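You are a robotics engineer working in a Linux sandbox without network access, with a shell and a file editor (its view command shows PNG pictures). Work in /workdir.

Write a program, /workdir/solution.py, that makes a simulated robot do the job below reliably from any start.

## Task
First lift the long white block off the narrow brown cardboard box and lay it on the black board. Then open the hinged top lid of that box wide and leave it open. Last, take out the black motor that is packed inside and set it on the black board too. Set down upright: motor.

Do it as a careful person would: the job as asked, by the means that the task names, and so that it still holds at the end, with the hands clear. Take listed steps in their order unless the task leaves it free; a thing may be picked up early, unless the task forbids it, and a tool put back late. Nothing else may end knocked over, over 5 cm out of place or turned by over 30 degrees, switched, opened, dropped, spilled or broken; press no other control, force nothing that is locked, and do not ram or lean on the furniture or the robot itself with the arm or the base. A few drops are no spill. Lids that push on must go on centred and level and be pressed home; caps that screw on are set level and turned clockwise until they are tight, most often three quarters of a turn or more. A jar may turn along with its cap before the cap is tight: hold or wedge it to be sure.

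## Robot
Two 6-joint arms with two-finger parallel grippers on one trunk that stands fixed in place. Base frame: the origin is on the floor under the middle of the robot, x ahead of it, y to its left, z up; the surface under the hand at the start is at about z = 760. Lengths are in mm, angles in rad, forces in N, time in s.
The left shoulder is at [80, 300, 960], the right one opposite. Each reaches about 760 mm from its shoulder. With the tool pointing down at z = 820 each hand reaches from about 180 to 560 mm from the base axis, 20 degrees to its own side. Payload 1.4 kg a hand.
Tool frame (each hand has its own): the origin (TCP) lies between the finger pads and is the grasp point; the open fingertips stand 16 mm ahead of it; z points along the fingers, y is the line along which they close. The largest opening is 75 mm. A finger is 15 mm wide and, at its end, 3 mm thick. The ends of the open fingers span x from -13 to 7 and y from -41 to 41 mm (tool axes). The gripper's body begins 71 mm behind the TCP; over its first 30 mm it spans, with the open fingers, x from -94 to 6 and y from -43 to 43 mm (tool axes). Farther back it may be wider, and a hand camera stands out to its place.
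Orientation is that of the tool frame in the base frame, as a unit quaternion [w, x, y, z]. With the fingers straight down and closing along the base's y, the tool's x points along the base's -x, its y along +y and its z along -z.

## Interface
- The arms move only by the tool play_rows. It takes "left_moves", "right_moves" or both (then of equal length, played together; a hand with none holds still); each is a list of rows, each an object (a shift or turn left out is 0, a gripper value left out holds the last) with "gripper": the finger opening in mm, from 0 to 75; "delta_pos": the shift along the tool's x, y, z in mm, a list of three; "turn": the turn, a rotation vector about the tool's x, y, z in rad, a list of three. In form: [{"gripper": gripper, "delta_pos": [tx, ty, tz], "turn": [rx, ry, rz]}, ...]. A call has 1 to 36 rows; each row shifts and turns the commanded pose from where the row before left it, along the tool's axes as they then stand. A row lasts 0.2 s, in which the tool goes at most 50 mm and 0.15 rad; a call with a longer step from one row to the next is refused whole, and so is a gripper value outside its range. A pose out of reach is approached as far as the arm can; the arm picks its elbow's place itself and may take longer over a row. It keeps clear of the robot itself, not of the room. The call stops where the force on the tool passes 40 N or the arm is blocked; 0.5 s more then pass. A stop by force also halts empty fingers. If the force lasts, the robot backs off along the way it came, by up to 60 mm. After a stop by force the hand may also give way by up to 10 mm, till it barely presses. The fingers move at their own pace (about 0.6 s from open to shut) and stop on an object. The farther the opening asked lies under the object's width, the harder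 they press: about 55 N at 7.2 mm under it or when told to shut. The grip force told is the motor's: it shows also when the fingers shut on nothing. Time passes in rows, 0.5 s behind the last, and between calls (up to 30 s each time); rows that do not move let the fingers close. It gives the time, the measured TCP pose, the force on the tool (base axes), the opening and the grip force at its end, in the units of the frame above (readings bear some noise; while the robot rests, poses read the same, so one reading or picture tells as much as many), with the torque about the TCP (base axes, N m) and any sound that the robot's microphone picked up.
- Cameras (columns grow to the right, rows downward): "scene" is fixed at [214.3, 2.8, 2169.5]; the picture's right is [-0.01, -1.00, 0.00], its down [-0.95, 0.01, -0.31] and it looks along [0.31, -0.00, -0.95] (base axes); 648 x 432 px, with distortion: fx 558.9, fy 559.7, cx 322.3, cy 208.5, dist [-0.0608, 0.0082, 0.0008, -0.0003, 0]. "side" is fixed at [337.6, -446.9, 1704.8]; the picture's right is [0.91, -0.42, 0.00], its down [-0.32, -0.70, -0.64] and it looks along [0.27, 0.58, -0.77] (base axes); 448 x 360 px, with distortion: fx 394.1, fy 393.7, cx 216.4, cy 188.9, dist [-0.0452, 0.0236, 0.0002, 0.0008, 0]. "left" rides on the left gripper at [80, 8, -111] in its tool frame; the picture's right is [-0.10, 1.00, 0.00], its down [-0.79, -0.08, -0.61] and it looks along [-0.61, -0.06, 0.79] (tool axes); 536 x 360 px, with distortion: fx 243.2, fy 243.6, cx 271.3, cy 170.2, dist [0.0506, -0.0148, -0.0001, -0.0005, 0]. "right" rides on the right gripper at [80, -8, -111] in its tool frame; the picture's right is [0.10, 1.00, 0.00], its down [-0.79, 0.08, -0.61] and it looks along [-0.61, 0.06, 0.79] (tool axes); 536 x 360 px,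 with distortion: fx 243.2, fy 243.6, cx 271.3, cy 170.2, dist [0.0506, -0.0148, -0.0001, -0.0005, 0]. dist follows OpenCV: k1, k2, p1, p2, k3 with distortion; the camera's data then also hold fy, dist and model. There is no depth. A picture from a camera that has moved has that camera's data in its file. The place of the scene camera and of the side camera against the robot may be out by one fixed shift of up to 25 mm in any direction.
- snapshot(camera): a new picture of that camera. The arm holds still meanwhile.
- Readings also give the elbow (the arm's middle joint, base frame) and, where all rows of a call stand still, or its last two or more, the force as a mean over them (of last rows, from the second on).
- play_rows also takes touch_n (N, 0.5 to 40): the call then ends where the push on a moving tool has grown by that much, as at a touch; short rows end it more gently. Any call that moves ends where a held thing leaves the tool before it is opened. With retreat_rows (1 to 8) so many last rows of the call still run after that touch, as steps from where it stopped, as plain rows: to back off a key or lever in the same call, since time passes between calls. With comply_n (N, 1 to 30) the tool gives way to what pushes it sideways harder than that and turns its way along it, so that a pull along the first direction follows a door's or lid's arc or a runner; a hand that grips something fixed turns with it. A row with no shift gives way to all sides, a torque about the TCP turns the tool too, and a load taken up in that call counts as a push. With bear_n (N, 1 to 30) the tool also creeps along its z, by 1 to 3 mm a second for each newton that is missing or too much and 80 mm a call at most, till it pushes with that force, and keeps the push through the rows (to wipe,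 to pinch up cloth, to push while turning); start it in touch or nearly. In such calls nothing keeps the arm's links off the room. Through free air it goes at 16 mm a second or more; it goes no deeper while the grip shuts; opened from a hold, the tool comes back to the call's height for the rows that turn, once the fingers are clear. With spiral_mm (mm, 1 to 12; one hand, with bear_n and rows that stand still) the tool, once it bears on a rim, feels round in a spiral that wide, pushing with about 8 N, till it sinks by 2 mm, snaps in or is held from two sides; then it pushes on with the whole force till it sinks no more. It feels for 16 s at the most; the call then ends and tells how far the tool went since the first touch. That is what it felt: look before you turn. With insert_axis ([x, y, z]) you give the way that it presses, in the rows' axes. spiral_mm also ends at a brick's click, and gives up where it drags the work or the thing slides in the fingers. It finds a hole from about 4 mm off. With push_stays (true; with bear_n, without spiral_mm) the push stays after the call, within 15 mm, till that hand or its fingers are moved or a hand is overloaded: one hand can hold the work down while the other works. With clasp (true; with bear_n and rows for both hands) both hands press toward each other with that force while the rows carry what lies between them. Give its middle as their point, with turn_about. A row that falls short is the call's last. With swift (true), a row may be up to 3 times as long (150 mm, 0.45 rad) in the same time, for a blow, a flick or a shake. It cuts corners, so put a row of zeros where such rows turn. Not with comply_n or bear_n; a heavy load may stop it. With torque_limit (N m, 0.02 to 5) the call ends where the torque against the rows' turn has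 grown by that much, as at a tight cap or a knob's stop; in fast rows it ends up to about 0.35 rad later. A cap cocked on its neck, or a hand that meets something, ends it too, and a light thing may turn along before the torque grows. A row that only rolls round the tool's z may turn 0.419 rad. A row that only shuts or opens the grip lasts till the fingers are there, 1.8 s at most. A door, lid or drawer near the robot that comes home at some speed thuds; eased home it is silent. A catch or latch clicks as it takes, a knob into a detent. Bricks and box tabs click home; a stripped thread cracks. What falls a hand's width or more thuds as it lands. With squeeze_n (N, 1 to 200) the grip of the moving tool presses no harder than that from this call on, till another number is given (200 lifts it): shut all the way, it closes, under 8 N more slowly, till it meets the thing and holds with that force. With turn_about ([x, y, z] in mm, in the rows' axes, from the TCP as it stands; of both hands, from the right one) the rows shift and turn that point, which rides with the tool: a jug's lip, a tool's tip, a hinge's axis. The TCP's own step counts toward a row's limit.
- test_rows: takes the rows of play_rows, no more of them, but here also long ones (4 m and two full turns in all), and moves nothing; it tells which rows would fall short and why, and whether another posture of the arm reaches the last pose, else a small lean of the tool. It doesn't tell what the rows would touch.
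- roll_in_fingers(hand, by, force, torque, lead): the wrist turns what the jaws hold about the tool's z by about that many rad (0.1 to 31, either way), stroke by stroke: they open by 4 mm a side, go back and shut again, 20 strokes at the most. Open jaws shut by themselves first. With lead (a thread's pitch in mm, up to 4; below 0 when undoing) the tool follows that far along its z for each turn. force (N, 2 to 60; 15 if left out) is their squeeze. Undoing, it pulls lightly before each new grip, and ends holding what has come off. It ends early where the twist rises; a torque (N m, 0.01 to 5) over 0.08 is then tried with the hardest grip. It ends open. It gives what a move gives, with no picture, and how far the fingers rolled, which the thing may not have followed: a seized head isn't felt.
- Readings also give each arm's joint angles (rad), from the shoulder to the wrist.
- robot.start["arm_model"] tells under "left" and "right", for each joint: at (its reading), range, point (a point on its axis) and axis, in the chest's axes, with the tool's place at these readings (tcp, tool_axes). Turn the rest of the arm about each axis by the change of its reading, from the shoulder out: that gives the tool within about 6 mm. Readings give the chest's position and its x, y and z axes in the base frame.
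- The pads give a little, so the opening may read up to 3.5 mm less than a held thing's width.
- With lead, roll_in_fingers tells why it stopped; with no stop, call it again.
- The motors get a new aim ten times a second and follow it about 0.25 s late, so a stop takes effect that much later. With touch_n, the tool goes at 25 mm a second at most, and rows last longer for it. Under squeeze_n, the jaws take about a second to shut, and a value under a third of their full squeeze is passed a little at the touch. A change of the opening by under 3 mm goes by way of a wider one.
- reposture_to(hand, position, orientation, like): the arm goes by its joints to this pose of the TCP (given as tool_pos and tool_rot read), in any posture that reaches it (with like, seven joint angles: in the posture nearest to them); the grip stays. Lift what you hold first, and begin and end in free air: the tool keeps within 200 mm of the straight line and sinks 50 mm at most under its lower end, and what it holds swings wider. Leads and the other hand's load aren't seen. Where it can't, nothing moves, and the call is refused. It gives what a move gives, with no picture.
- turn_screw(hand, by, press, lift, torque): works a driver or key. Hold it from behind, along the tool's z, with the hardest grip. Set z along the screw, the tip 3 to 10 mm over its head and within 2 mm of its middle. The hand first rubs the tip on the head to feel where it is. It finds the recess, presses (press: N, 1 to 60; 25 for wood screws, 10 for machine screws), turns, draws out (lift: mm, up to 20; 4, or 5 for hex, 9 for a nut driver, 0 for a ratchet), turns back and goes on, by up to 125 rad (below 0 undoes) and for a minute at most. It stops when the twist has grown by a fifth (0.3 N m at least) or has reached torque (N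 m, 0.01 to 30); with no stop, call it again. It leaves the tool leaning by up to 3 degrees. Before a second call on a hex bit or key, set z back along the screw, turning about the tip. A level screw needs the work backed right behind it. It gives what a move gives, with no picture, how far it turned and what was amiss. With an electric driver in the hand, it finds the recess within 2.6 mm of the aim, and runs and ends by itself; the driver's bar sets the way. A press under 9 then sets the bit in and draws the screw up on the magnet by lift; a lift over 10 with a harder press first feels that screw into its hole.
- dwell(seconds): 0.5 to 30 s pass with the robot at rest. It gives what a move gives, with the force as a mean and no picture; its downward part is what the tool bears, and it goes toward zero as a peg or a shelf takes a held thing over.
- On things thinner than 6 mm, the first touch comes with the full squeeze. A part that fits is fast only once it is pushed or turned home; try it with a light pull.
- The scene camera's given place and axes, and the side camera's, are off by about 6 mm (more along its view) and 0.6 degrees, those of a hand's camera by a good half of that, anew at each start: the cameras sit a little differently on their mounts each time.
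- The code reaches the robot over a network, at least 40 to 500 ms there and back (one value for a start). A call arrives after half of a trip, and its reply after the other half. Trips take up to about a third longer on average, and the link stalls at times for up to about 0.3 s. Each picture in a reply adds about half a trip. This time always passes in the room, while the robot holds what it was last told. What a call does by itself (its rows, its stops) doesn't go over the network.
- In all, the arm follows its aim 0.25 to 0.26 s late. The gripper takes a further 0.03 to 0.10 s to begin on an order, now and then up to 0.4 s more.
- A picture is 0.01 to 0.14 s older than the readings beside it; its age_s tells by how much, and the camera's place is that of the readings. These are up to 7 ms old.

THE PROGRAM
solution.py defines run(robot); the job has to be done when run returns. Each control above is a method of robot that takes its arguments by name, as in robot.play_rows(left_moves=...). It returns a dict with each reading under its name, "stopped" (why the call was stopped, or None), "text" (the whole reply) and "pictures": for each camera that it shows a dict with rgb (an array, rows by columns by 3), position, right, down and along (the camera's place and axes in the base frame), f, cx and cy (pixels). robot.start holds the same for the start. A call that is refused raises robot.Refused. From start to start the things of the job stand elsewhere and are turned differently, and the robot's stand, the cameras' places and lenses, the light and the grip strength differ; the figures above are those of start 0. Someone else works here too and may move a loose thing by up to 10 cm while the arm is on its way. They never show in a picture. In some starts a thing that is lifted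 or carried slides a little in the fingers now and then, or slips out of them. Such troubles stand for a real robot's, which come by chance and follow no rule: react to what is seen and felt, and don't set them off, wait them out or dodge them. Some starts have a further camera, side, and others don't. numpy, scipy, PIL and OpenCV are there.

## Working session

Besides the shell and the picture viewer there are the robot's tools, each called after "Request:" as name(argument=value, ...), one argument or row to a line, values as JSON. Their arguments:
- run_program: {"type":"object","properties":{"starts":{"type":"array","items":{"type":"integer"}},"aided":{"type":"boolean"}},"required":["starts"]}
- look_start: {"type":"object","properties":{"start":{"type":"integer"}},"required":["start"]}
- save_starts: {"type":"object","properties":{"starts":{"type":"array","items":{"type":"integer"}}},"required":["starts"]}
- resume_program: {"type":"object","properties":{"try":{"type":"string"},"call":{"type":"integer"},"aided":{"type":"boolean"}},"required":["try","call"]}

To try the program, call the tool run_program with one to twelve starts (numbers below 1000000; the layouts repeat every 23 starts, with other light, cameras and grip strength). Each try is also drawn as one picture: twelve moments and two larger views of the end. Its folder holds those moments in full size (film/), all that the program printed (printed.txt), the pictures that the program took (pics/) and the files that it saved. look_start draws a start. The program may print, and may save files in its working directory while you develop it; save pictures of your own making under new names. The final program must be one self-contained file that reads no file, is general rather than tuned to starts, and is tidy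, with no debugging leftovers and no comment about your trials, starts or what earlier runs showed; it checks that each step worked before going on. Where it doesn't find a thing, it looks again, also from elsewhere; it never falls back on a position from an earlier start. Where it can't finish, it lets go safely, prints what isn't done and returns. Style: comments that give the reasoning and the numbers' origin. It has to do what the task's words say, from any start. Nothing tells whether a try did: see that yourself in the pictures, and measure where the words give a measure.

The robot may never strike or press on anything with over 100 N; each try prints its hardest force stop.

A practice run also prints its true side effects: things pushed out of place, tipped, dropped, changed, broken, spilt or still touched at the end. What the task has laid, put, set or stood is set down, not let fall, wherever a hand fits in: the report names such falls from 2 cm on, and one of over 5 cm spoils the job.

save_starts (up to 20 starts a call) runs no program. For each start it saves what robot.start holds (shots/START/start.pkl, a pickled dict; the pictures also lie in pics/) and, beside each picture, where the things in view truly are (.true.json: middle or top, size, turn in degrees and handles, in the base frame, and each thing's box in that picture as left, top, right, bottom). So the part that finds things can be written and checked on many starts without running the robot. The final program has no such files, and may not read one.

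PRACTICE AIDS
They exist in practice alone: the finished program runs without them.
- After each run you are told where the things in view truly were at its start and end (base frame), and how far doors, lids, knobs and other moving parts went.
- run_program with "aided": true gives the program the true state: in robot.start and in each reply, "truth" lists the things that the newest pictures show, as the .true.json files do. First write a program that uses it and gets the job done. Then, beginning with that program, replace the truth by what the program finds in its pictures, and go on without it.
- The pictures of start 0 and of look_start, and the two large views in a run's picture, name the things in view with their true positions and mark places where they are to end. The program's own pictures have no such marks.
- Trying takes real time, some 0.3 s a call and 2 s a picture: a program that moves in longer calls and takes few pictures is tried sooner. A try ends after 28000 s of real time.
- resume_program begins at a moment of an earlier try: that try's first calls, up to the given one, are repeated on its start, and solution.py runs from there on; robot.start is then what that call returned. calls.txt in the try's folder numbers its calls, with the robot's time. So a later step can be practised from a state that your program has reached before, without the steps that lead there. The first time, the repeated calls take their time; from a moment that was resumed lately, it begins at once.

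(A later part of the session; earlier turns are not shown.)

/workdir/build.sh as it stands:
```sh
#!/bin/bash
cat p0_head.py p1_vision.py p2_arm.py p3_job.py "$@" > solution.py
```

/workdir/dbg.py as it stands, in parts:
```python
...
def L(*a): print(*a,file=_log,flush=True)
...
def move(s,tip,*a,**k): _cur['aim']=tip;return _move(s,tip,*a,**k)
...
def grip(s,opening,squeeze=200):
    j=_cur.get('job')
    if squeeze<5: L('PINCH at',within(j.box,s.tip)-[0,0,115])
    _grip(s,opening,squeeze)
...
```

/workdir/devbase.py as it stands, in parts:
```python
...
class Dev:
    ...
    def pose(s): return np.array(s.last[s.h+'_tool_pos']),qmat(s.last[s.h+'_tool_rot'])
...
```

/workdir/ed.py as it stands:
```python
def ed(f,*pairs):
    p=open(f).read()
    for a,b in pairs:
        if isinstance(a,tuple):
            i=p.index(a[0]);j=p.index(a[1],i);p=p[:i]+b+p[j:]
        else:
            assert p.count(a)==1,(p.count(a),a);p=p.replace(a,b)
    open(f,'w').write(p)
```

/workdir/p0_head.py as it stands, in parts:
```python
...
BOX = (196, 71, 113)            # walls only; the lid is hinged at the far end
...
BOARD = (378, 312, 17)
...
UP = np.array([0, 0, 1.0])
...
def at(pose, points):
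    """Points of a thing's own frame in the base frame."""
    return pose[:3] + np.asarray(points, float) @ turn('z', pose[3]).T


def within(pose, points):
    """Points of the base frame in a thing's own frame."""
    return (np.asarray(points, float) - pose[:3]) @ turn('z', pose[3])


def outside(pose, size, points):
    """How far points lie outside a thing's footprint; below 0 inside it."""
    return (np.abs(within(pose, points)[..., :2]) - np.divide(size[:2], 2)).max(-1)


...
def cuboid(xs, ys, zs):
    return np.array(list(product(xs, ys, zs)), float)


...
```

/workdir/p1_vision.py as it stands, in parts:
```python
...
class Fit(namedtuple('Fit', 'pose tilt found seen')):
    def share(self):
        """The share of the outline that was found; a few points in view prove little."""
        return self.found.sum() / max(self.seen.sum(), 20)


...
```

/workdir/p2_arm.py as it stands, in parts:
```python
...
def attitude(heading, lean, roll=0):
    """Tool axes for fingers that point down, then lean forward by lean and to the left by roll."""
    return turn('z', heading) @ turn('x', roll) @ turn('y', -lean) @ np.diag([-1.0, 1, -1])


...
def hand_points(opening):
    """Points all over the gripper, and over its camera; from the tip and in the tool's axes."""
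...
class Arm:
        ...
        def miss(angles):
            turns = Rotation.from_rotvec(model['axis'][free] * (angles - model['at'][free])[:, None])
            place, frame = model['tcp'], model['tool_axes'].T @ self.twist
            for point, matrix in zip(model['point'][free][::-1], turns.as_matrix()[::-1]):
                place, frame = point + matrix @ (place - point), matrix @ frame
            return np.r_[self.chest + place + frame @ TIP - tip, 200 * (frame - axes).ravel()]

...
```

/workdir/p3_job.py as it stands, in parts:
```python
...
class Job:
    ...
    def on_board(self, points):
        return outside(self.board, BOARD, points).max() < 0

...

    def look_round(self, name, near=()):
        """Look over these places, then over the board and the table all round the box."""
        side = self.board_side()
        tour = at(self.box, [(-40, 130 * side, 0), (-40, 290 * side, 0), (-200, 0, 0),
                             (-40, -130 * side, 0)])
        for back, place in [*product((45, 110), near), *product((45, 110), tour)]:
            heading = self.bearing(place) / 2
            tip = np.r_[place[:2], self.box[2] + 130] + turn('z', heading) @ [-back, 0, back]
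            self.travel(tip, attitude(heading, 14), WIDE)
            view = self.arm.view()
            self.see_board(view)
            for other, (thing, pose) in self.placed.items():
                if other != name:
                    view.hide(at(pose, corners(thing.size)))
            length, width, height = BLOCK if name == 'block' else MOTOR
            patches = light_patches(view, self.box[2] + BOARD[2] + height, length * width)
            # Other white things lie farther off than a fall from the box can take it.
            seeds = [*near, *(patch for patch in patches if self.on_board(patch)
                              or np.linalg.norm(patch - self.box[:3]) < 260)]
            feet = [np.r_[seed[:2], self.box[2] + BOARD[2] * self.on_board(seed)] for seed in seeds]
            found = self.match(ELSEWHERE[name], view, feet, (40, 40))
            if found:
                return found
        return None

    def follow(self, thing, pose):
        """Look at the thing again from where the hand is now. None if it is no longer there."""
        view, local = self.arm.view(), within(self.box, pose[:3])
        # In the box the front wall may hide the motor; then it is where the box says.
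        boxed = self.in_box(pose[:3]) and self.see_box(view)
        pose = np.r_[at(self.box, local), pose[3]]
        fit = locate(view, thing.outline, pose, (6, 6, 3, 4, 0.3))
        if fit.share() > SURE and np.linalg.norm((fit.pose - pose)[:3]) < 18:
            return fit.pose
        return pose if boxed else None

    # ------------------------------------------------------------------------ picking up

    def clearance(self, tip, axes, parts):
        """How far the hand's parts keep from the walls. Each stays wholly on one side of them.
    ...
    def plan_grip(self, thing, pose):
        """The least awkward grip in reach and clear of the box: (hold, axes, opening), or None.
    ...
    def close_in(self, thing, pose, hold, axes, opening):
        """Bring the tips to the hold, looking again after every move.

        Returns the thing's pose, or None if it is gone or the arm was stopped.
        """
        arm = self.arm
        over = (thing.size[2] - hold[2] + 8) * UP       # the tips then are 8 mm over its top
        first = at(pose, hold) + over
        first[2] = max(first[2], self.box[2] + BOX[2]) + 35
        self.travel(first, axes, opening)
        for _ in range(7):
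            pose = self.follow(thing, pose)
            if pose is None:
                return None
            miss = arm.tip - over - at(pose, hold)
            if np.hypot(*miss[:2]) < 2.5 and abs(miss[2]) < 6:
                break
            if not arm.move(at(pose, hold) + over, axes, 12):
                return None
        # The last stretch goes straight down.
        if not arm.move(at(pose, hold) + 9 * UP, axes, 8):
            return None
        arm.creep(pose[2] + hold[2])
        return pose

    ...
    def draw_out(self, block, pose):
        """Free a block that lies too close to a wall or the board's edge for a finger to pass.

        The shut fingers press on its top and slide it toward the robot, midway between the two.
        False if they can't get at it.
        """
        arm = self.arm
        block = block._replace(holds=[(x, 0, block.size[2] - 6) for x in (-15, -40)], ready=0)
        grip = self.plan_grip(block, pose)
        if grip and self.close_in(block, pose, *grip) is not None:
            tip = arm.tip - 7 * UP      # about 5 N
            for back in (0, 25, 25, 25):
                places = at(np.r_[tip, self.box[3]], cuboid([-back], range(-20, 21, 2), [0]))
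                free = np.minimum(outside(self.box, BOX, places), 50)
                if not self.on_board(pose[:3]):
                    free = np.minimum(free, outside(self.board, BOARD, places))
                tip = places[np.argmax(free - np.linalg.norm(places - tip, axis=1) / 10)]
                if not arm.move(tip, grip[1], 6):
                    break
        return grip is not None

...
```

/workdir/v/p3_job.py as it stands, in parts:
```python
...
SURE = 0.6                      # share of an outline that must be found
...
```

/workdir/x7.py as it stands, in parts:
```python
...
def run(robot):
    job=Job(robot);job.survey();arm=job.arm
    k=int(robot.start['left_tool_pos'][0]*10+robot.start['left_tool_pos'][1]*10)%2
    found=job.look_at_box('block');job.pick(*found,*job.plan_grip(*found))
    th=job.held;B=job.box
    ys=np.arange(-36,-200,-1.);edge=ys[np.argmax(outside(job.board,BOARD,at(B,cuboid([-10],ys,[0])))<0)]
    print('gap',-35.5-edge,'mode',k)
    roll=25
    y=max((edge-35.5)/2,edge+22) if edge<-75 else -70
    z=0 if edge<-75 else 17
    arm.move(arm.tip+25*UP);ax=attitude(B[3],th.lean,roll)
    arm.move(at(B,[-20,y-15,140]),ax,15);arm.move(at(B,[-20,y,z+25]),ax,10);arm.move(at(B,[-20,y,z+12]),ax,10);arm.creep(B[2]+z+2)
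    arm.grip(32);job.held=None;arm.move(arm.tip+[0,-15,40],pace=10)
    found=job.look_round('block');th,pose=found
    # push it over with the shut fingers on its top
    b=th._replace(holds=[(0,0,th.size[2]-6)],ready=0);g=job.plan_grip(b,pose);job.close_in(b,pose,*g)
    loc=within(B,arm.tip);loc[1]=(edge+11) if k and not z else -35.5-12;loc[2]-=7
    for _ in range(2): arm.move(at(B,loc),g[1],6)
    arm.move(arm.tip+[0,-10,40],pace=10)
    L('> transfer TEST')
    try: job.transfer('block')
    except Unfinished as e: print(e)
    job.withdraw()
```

View /workdir/v/a.png

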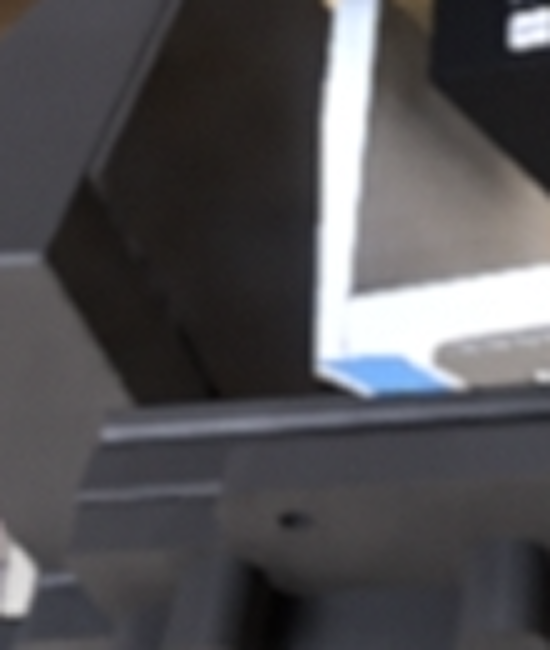

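```bash
cd /workdir && cat > /tmp/e.py <<'E'
from ed import ed
ed('p3_job.py',
("""            # Other white things lie farther off than a fall from the box can take it.
            seeds = [*near, *(patch for patch in patches if self.on_board(patch)
                              or np.linalg.norm(patch - self.box[:3]) < 260)]
""","""            seeds = [*near, *filter(self.may_lie_at, patches)]
"""),
("""    def look_round(self, name, near=()):""","""    def may_lie_at(self, point):
        \"\"\"Labels and note pads look much alike, but lie beyond the hand's reach and any fall.\"\"\"
        return (np.hypot(*(point - self.arm.shoulder)[:2]) < 650
                and (self.on_board(point) or outside(self.box, BOX, point) < 180))

    def look_round(self, name, near=()):"""),
("""        if fit.share() > SURE and np.linalg.norm((fit.pose - pose)[:3]) < 18:
            return fit.pose
        return pose if boxed else None
""","""        if fit.share() > SURE and np.linalg.norm((fit.pose - pose)[:3]) < 18:
            return fit.pose
        # What is out of the picture, or rests aslant and so fits only by half, has not gone.
        return pose if boxed or fit.seen.sum() < 15 or fit.share() > 0.35 else None
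"""),
("""            if not arm.move(at(pose, hold) + over, axes, 12):
                return None
""","""            # From high up a thing on the table is below the picture, so a long way is halved.
            if not arm.move(at(pose, hold) + over + (miss[2] > 90) * miss[2] / 2 * UP, axes, 12):
                return None
"""),
(("            tip = arm.tip - 7 * UP","        return grip is not None"),"""            tip, axes, parts = arm.tip - 7 * UP, grip[1], hand_points(0)    # about 5 N
            for back in (0, 25, 25, 25):
                places = at(np.r_[tip, self.box[3]], cuboid([-back], range(-20, 21, 2), [0]))
                free = np.minimum(outside(self.box, BOX, places), 50)
                if not self.on_board(pose[:3]):
                    free = np.minimum(free, outside(self.board, BOARD, places))
                rubs = np.array([max(4 - self.clearance(place, axes, parts), 0) for place in places])
                tip = places[np.argmax(free - 10 * rubs - np.linalg.norm(places - tip, axis=1) / 10)]
                if not arm.move(tip, axes, 6):
                    break
"""),
)
ed('x7.py',("th,pose=found\n","th,pose=found;L('> SETUP')\n"),("job.plan_grip(b,pose);job.close_in(b,pose,*g)","job.plan_grip(b,pose)\n    if edge<-75 and job.close_in(b,pose,*g) is not None:"),
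("""    loc=within(B,arm.tip);loc[1]=(edge+11) if k and not z else -35.5-12;loc[2]-=7
    for _ in range(2): arm.move(at(B,loc),g[1],6)
    arm.move(arm.tip+[0,-10,40],pace=10)
""","""      loc=within(B,arm.tip);loc[1]=(edge+11) if k and not z else -35.5-16;loc[2]-=7
      for _ in range(2): arm.move(at(B,loc),g[1] if k else attitude(B[3],35,28),6)
      arm.move(arm.tip+[0,-10,40],pace=10)
"""))
E
python3 /tmp/e.py; ./build.sh dbg.py x7.py
```

```text
(no output)
```

Request:
run_program(
  starts=[0,1,6,8,20],
)

```text
start 0: the program ran to its end; ended at 256 s after 183 calls; force stops 0; side effects: none; picture: runs/030_start0/film.png
truly, at the start (base frame, mm): white block middle [592.0, 156.0, 883.0]; black board middle [515.0, -78.0, 768.0], turned -170.0 degrees; cardboard box lid middle [588.0, 160.0, 874.0], turned to -0.0 degrees (shut 0.0, open 150.0); yellow sticky flag middle [524.0, -318.0, 760.0], turned 138.0 degrees; flat usb plug middle [466.0, 456.0, 764.0], turned -5.0 degrees; small screwdriver middle [563.0, -394.0, 767.0], turned -53.0 degrees; usb lead middle [616.0, 304.0, 764.0]; cardboard box middle [591.0, 160.0, 816.0], turned 90.0 degrees; data plug middle [562.0, 456.0, 764.0], turned 30.0 degrees; eraser middle [450.0, -520.0, 766.0], turned -110.0 degrees; sticky note pad middle [610.0, -439.0, 769.0], turned -70.0 degrees; yellow sticky flag middle [513.0, -42.0, 779.0], turned 101.0 degrees; yellow pencil middle [664.0, -426.0, 764.0], turned -92.0 degrees; yellow sticky flag middle [518.0, 24.0, 777.0], turned 8.0 degrees; data lead middle [717.0, 243.0, 766.0]; jog button middle [630.0, 570.0, 803.0], slid to -0.0 (shut 0.0, open 3.0)
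truly, at the end (base frame, mm): white block middle [592.0, -74.0, 785.0]; black board middle [515.0, -78.0, 768.0], turned -170.0 degrees; cardboard box lid middle [607.0, 159.0, 874.0], turned to -0.0 degrees (shut 0.0, open 150.0); eraser middle [450.0, -520.0, 766.0], turned -110.0 degrees; marker pen middle [460.0, -650.0, 769.0], turned -78.0 degrees; data plug middle [562.0, 456.0, 764.0], turned 30.0 degrees; usb lead middle [616.0, 304.0, 764.0]; cardboard box middle [611.0, 159.0, 816.0], turned 91.0 degrees; yellow sticky flag middle [524.0, -318.0, 760.0], turned 138.0 degrees; small screwdriver middle [563.0, -394.0, 767.0], turned -53.0 degrees; sticky note pad middle [610.0, -439.0, 769.0], turned -70.0 degrees; yellow sticky flag middle [518.0, 24.0, 777.0], turned 8.0 degrees; driver bit middle [629.0, -398.0, 763.0], turned -88.0 degrees; yellow jar lid middle [711.0, -494.0, 844.0], turned -90.0 degrees; sponge middle [470.0, -820.0, 776.0]; yellow pencil middle [664.0, -426.0, 764.0], turned -92.0 degrees
truly, parts that move: cardboard box lid turns from 0 (shut) to 150 (open) degrees: -0 at the start, -0 to -0 on the way, -0 at the end; jog button slides from 0 (shut) to 3 (open) mm: -0 at the start, -0 to -0 on the way, -0 at the end; red stop knob slides from 0 (shut) to 7 (open) mm: 0 at the start, 0 to 0 on the way, 0 at the end; self test button slides from 0 (shut) to 2 (open) mm: -0 at the start, -0 to -0 on the way, -0 at the end; control box power switch turns from -9 (shut) to 9 (open) degrees: 9 at the start, 9 to 9 on the way, 9 at the end; home button slides from 0 (shut) to 2 (open) mm: -0 at the start, -0 to -0 on the way, -0 at the end; clear button slides from 0 (shut) to 2 (open) mm: -0 at the start, -0 to -0 on the way, -0 at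 the end
gap 32.5 mode 0

start 1: the program ran to its end; ended at 191 s after 137 calls; force stops 0; side effects: none; picture: runs/030_start1/film.png
truly, at the start (base frame, mm): white block middle [613.0, 160.0, 883.0]; black board middle [492.0, -98.0, 768.0], turned -96.0 degrees; cardboard box lid middle [588.0, 160.0, 874.0], turned to -0.0 degrees (shut 0.0, open 150.0); yellow sticky flag middle [524.0, -318.0, 760.0], turned 138.0 degrees; flat usb plug middle [466.0, 456.0, 764.0], turned -5.0 degrees; small screwdriver middle [563.0, -394.0, 767.0], turned -53.0 degrees; yellow sticky flag middle [459.0, -87.0, 779.0], turned 174.0 degrees; usb lead middle [616.0, 304.0, 764.0]; cardboard box middle [591.0, 160.0, 816.0], turned 90.0 degrees; eraser middle [450.0, -520.0, 766.0], turned -110.0 degrees; yellow sticky flag middle [395.0, -66.0, 777.0], turned 81.0 degrees; driver bit middle [629.0, -398.0, 763.0], turned -88.0 degrees; sticky note pad middle [610.0, -439.0, 769.0], turned -70.0 degrees; yellow pencil middle [664.0, -426.0, 764.0], turned -92.0 degrees; data lead middle [717.0, 243.0, 766.0]; jog button middle [630.0, 570.0, 803.0], slid to -0.0 (shut 0.0, open 3.0)
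truly, at the end (base frame, mm): white block middle [461.0, 25.0, 785.0]; black board middle [492.0, -98.0, 768.0], turned -96.0 degrees; cardboard box lid middle [588.0, 176.0, 874.0], turned to -0.0 degrees (shut 0.0, open 150.0); eraser middle [450.0, -520.0, 766.0], turned -110.0 degrees; cardboard box middle [591.0, 175.0, 816.0], turned 82.0 degrees; marker pen middle [460.0, -650.0, 769.0], turned -78.0 degrees; usb lead middle [616.0, 304.0, 764.0]; yellow sticky flag middle [524.0, -318.0, 760.0], turned 138.0 degrees; small screwdriver middle [563.0, -394.0, 767.0], turned -53.0 degrees; sticky note pad middle [610.0, -439.0, 769.0], turned -70.0 degrees; driver bit middle [629.0, -398.0, 763.0], turned -88.0 degrees; yellow jar lid middle [711.0, -494.0, 844.0], turned -90.0 degrees; yellow pencil middle [664.0, -426.0, 764.0], turned -92.0 degrees; data lead middle [717.0, 243.0, 766.0]; jog button middle [630.0, 570.0, 803.0], slid to -0.0 (shut 0.0, open 3.0); sponge middle [470.0, -820.0, 776.0]
truly, parts that move: cardboard box lid turns from 0 (shut) to 150 (open) degrees: -0 at the start, -0 to -0 on the way, -0 at the end; jog button slides from 0 (shut) to 3 (open) mm: -0 at the start, -0 to -0 on the way, -0 at the end; red stop knob slides from 0 (shut) to 7 (open) mm: 0 at the start, 0 to 0 on the way, 0 at the end; self test button slides from 0 (shut) to 2 (open) mm: -0 at the start, -0 to -0 on the way, -0 at the end; home button slides from 0 (shut) to 2 (open) mm: -0 at the start, -0 to -0 on the way, -0 at the end; clear button slides from 0 (shut) to 2 (open) mm: -0 at the start, -0 to -0 on the way, -0 at the end; control box power switch turns from -9 (shut) to 9 (open) degrees: 9 at the start, 9 to 9 on the way, 9 at the end
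gap 39.5 mode 1

start 6: the program ran to its end; ended at 171 s after 138 calls; force stops 0; side effects: none; picture: runs/030_start6/film.png
truly, at the start (base frame, mm): white block middle [603.0, 141.0, 883.0]; black board middle [506.0, -157.0, 769.0], turned 7.0 degrees; cardboard box lid middle [588.0, 160.0, 874.0], turned to -0.0 degrees (shut 0.0, open 150.0); yellow sticky flag middle [498.0, -258.0, 777.0], turned -175.0 degrees; yellow sticky flag middle [524.0, -318.0, 760.0], turned 138.0 degrees; yellow sticky flag middle [506.0, -192.0, 779.0], turned -82.0 degrees; flat usb plug middle [466.0, 456.0, 764.0], turned -5.0 degrees; small screwdriver middle [563.0, -394.0, 767.0], turned -53.0 degrees; usb lead middle [616.0, 304.0, 764.0]; cardboard box middle [591.0, 160.0, 816.0], turned 90.0 degrees; eraser middle [450.0, -520.0, 766.0], turned -110.0 degrees; data plug middle [562.0, 456.0, 764.0], turned 30.0 degrees; driver bit middle [629.0, -398.0, 763.0], turned -88.0 degrees; sticky note pad middle [610.0, -439.0, 769.0], turned -70.0 degrees; yellow pencil middle [664.0, -426.0, 764.0], turned -92.0 degrees; data lead middle [717.0, 243.0, 766.0]
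truly, at the end (base frame, mm): white block middle [591.0, -49.0, 785.0]; black board middle [506.0, -157.0, 769.0], turned 7.0 degrees; cardboard box lid middle [588.0, 160.0, 874.0], turned to -0.0 degrees (shut 0.0, open 150.0); eraser middle [450.0, -520.0, 766.0], turned -110.0 degrees; flat usb plug middle [466.0, 456.0, 764.0], turned -5.0 degrees; marker pen middle [460.0, -650.0, 769.0], turned -78.0 degrees; cardboard box middle [591.0, 160.0, 816.0], turned 90.0 degrees; data plug middle [562.0, 456.0, 764.0], turned 30.0 degrees; usb lead middle [616.0, 304.0, 764.0]; yellow sticky flag middle [524.0, -318.0, 760.0], turned 138.0 degrees; sticky note pad middle [610.0, -439.0, 769.0], turned -70.0 degrees; small screwdriver middle [563.0, -394.0, 767.0], turned -53.0 degrees; yellow sticky flag middle [498.0, -258.0, 777.0], turned -175.0 degrees; driver bit middle [629.0, -398.0, 763.0], turned -88.0 degrees; sponge middle [470.0, -820.0, 776.0]; yellow jar lid middle [711.0, -494.0, 844.0], turned -90.0 degrees
truly, parts that move: cardboard box lid turns from 0 (shut) to 150 (open) degrees: -0 at the start, -0 to -0 on the way, -0 at the end; jog button slides from 0 (shut) to 3 (open) mm: -0 at the start, -0 to -0 on the way, -0 at the end; red stop knob slides from 0 (shut) to 7 (open) mm: 0 at the start, 0 to 0 on the way, 0 at the end; self test button slides from 0 (shut) to 2 (open) mm: -0 at the start, -0 to -0 on the way, -0 at the end; control box power switch turns from -9 (shut) to 9 (open) degrees: 9 at the start, 9 to 9 on the way, 9 at the end; home button slides from 0 (shut) to 2 (open) mm: -0 at the start, -0 to -0 on the way, -0 at the end; clear button slides from 0 (shut) to 2 (open) mm: -0 at the start, -0 to -0 on the way, -0 at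 the end
gap 113.5 mode 0

start 8: the program ran to its end; ended at 236 s after 180 calls; force stops 0; side effects: none; picture: runs/030_start8/film.png
truly, at the start (base frame, mm): white block middle [634.0, 151.0, 883.0]; black board middle [532.0, -131.0, 769.0], turned 81.0 degrees; cardboard box lid middle [588.0, 160.0, 874.0], turned to -0.0 degrees (shut 0.0, open 150.0); yellow sticky flag middle [524.0, -318.0, 760.0], turned 138.0 degrees; flat usb plug middle [466.0, 456.0, 764.0], turned -5.0 degrees; small screwdriver middle [563.0, -394.0, 767.0], turned -53.0 degrees; usb lead middle [616.0, 304.0, 764.0]; cardboard box middle [591.0, 160.0, 816.0], turned 90.0 degrees; eraser middle [450.0, -520.0, 766.0], turned -110.0 degrees; data plug middle [562.0, 456.0, 764.0], turned 30.0 degrees; yellow sticky flag middle [564.0, -143.0, 779.0], turned -9.0 degrees; driver bit middle [629.0, -398.0, 763.0], turned -88.0 degrees; sticky note pad middle [610.0, -439.0, 769.0], turned -70.0 degrees; yellow sticky flag middle [627.0, -167.0, 777.0], turned -102.0 degrees; yellow pencil middle [664.0, -426.0, 764.0], turned -92.0 degrees; data lead middle [717.0, 243.0, 766.0]
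truly, at the end (base frame, mm): white block middle [562.0, 84.0, 768.0]; black board middle [530.0, -131.0, 769.0], turned 82.0 degrees; cardboard box lid middle [588.0, 163.0, 874.0], turned to -0.0 degrees (shut 0.0, open 150.0); eraser middle [450.0, -520.0, 766.0], turned -110.0 degrees; flat usb plug middle [466.0, 456.0, 764.0], turned -5.0 degrees; marker pen middle [460.0, -650.0, 769.0], turned -78.0 degrees; cardboard box middle [592.0, 163.0, 816.0], turned 89.0 degrees; usb lead middle [616.0, 304.0, 764.0]; data plug middle [562.0, 456.0, 764.0], turned 30.0 degrees; yellow sticky flag middle [524.0, -318.0, 760.0], turned 138.0 degrees; sticky note pad middle [610.0, -439.0, 769.0], turned -70.0 degrees; small screwdriver middle [563.0, -394.0, 767.0], turned -53.0 degrees; driver bit middle [629.0, -398.0, 763.0], turned -88.0 degrees; sponge middle [470.0, -820.0, 776.0]; yellow jar lid middle [711.0, -494.0, 844.0], turned -90.0 degrees; yellow pencil middle [664.0, -426.0, 764.0], turned -92.0 degrees
truly, parts that move: cardboard box lid turns from 0 (shut) to 150 (open) degrees: -0 at the start, -0 to -0 on the way, -0 at the end; jog button slides from 0 (shut) to 3 (open) mm: -0 at the start, -0 to -0 on the way, -0 at the end; red stop knob slides from 0 (shut) to 7 (open) mm: 0 at the start, 0 to 0 on the way, 0 at the end; control box power switch turns from -9 (shut) to 9 (open) degrees: 9 at the start, 9 to 9 on the way, 9 at the end; self test button slides from 0 (shut) to 2 (open) mm: -0 at the start, -0 to -0 on the way, -0 at the end; home button slides from 0 (shut) to 2 (open) mm: -0 at the start, -0 to -0 on the way, -0 at the end; clear button slides from 0 (shut) to 2 (open) mm: -0 at the start, -0 to -0 on the way, -0 at the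 end
gap 71.5 mode 1
the block could not be set on the board

start 20: the program ran to its end; ended at 164 s after 143 calls; force stops 0; side effects: none; picture: runs/030_start20/film.png
truly, at the start (base frame, mm): white block middle [613.0, 160.0, 883.0]; black board middle [547.0, -113.0, 768.0], turned 179.0 degrees; cardboard box lid middle [588.0, 160.0, 874.0], turned to -0.0 degrees (shut 0.0, open 150.0); yellow sticky flag middle [524.0, -318.0, 760.0], turned 138.0 degrees; flat usb plug middle [466.0, 456.0, 764.0], turned -5.0 degrees; small screwdriver middle [563.0, -394.0, 767.0], turned -53.0 degrees; usb lead middle [616.0, 304.0, 764.0]; cardboard box middle [591.0, 160.0, 816.0], turned 90.0 degrees; eraser middle [450.0, -520.0, 766.0], turned -110.0 degrees; data plug middle [562.0, 456.0, 764.0], turned 30.0 degrees; driver bit middle [629.0, -398.0, 763.0], turned -88.0 degrees; sticky note pad middle [610.0, -439.0, 769.0], turned -70.0 degrees; yellow sticky flag middle [554.0, -78.0, 779.0], turned 90.0 degrees; yellow pencil middle [664.0, -426.0, 764.0], turned -92.0 degrees; data lead middle [717.0, 243.0, 766.0]; yellow sticky flag middle [569.0, -14.0, 777.0], turned -3.0 degrees
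truly, at the end (base frame, mm): white block middle [467.0, -100.0, 785.0]; black board middle [547.0, -113.0, 768.0], turned 179.0 degrees; cardboard box lid middle [595.0, 160.0, 874.0], turned to -0.0 degrees (shut 0.0, open 150.0); eraser middle [450.0, -520.0, 766.0], turned -110.0 degrees; flat usb plug middle [466.0, 456.0, 764.0], turned -5.0 degrees; marker pen middle [460.0, -650.0, 769.0], turned -78.0 degrees; cardboard box middle [599.0, 160.0, 816.0], turned 91.0 degrees; usb lead middle [616.0, 304.0, 764.0]; data plug middle [562.0, 456.0, 764.0], turned 30.0 degrees; yellow sticky flag middle [524.0, -318.0, 760.0], turned 138.0 degrees; small screwdriver middle [563.0, -394.0, 767.0], turned -53.0 degrees; sticky note pad middle [610.0, -439.0, 769.0], turned -70.0 degrees; driver bit middle [629.0, -398.0, 763.0], turned -88.0 degrees; yellow jar lid middle [711.0, -494.0, 844.0], turned -90.0 degrees; data lead middle [717.0, 243.0, 766.0]; yellow pencil middle [664.0, -426.0, 764.0], turned -92.0 degrees
truly, parts that move: cardboard box lid turns from 0 (shut) to 150 (open) degrees: -0 at the start, -0 to -0 on the way, -0 at the end; jog button slides from 0 (shut) to 3 (open) mm: -0 at the start, -0 to -0 on the way, -0 at the end; red stop knob slides from 0 (shut) to 7 (open) mm: 0 at the start, 0 to 0 on the way, 0 at the end; self test button slides from 0 (shut) to 2 (open) mm: -0 at the start, -0 to -0 on the way, -0 at the end; control box power switch turns from -9 (shut) to 9 (open) degrees: 9 at the start, 9 to 9 on the way, 9 at the end; home button slides from 0 (shut) to 2 (open) mm: -0 at the start, -0 to -0 on the way, -0 at the end; clear button slides from 0 (shut) to 2 (open) mm: -0 at the start, -0 to -0 on the way, -0 at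 the end
gap 80.5 mode 1
```

```bash
cd /workdir && for s in 8 0 1 20; do echo == $s; awk '/^> transfer TEST/{f=1} f' runs/030_start$s/log.txt | grep "^< look_round\|^< plan_grip \[\|^< pick\|^< draw\|^< put\|EXC\|SHUT_BOX" | cut -c1-75 | head -22; done;  awk '/^> transfer TEST/{f=1} f' runs/030_start8/log.txt | awk '/^> pick/{n++} n==1' | head -22 | cut -c1-140
```

```text
== 8
     fit ['SHUT_BOX']  [590.1 160.  761.6  -0.1] [-0.  0.] 1.00 108
< look_round [578.2  69.6 765.9  -8.8] (118, 24, 16) 44
< plan_grip [-18.9  -1.   10. ] head 6 lean 32 roll 0 0.0
< draw_out True
     fit ['SHUT_BOX']  [590.7 161.1 761.   -0. ] [0.3 0.1] 1.00 94
< plan_grip [-4.  0. -3.] head -14 lean 32 roll 0 44.0
< pick False
     fit ['SHUT_BOX']  [590.8 162.5 760.4   0.2] [-0.  -0.1] 1.00 101
< plan_grip [-4.  0. -3.] head -14 lean 32 roll 0 44.0
< pick False
     fit ['SHUT_BOX']  [590.8 162.2 760.6   0.2] [-0.2 -0. ] 1.00 102
< plan_grip [-4.  0. -3.] head -14 lean 32 roll 0 44.0
< pick False
     fit ['SHUT_BOX']  [590.5 162.8 761.6   0.3] [0. 0.] 1.00 99
< plan_grip [-4.  0. -3.] head -14 lean 32 roll 0 44.0
< pick False
     fit ['SHUT_BOX']  [590.6 162.7 761.3   0.4] [ 0.2 -0. ] 1.00 103
< plan_grip [-4.  0. -3.] head -13 lean 32 roll 0 44.0
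< pick False
     fit ['SHUT_BOX']  [591.  163.1 760.9   0.4] [-0.   0.1] 1.00 101
< plan_grip [-4.  0. -3.] head -13 lean 32 roll 0 44.0
< pick False
== 0
     fit ['SHUT_BOX']  [591.  157.5 763.9  -0.1] [-0.1  0. ] 0.98 108
< look_round [573.4 105.9 764.1   4.3] (118, 24, 16) 44
< plan_grip [-44.   0.  10.] head 4 lean 32 roll 20 0.0
< draw_out True
     fit ['SHUT_BOX']  [591.4 157.5 764.2  -0.2] [ 0.  -0.1] 1.00 108
< look_round [571.9 104.8 764.5   4.4] (118, 24, 16) 44
< plan_grip [-44.   0.  10.] head 4 lean 32 roll 20 0.0
< draw_out True
     fit ['SHUT_BOX']  [591.5 157.7 764.1  -0. ] [0.2 0. ] 0.87 97
< look_round [579.6 104.4 764.1   0.2] (118, 24, 16) 44
< plan_grip [-19.   0.  10.] head 0 lean 26 roll 20 0.0
< draw_out True
     fit ['SHUT_BOX']  [591.1 156.9 764.1  -0.2] [-0.1 -0.1] 0.86 97
< look_round [570.9 107.  764.1   0.1] (118, 24, 16) 44
< plan_grip [-18.9  -1.   10. ] head 15 lean 32 roll 20 0.0
< draw_out True
     fit ['SHUT_BOX']  [590.8 159.  765.4   0.1] [-0.2  0. ] 0.87 108
< look_round [504.2 108.7 765.8  -0.6] (118, 24, 16) 44
< plan_grip [-33.9   1.   -3. ] head -16 lean 44 roll 0 45.55215193804365
< pick True
< put True
< look_round [587.1 -81.8 780.    2.2] (118, 24, 16) 44
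== 1
     fit ['SHUT_BOX']  [590.9 157.  765.2   0.8] [0.  0.3] 0.90 108
< look_round [582.   98.1 764.8  -3. ] (118, 24, 16) 44
< plan_grip [-18.5   2.   10. ] head -33 lean 23 roll 30 0.0
< draw_out True
     fit ['SHUT_BOX']  [592.1 159.3 764.    1. ] [-0.1 -0.1] 0.95 93
< look_round [509.8  97.7 762.2  -5.3] (118, 24, 16) 44
< plan_grip [-44.   0.  10.] head -5 lean 32 roll 0 0.0
< draw_out True
     fit ['SHUT_BOX']  [590.8 172.7 766.7  -7.1] [0.6 0.5] 1.00 94
     fit ['SHUT_BOX']  [592.8 175.2 764.8  -7.5] [ 0.5 -0.4] 0.99 108
< look_round [412.5 155.  763.9 -13.5] (118, 24, 16) 44
< plan_grip [-4.  0. -3.] head -14 lean 32 roll 0 44.0
< pick True
< put True
< look_round [456.9  16.2 781.7  -7.2] (118, 24, 16) 44
== 20
     fit ['SHUT_BOX']  [591.  157.  762.7  -0.2] [-0.1  0.1] 1.00 108
< look_round [580.5  51.7 764.9   2.2] (118, 24, 16) 44
< plan_grip [-18.9   1.   10. ] head -13 lean 32 roll 0 0.0
< draw_out True
     fit ['SHUT_BOX']  [591.6 158.2 762.4   0.1] [-0.  0.] 1.00 105
< look_round [492.3  86.1 764.2  -9.4] (118, 24, 16) 44
< plan_grip [-19.   0.  -3.] head -9 lean 44 roll 0 44.0
< pick True
< put True
< look_round [ 465.7 -114.5  777.3   -0.2] (118, 24, 16) 44
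> pick block 44.0
   t156 mv 4 tip [503.8 108.4 932. ] aim [507.8 111.6 939.2] lean 31 bend 63 F [ 8 -2  1] op 44.0  
  view 28 
     fit ['BLOCK_ON_EDGE']  [502.2 110.4 868.4 -13.5] [0.  0.1] 0.28 36
< pick False
   t158 grip 1 tip [503.6 108.2 931.9] aim None lean 31 bend 63 F [ 5 -2  1] op 44.0  
> look_at_box block
   t159 mv 4 tip [ 475.1  161.1 1002.6] aim [475.7 161.1 996. ] lean 17 bend 30 F [-11   4  -6] op 75.1  
  view 29 
     fit ['SHUT_BOX']  [590.8 162.5 760.4   0.2] [-0.  -0.1] 1.00 101
     fit ['BLOCK_FLAT'] W [554.8 128.3 875.3 -15.5] [-0.  0.] 0.14 43
     fit ['BLOCK_ON_EDGE'] W [510.1 111.6 871.7 -13.6] [-0.1  0.1] 0.76 42
< look_at_box [510.1 111.6 871.7 -13.6] (118, 16, 24) 44
> plan_grip block
< plan_grip [-4.  0. -3.] head -14 lean 32 roll 0 44.0
```

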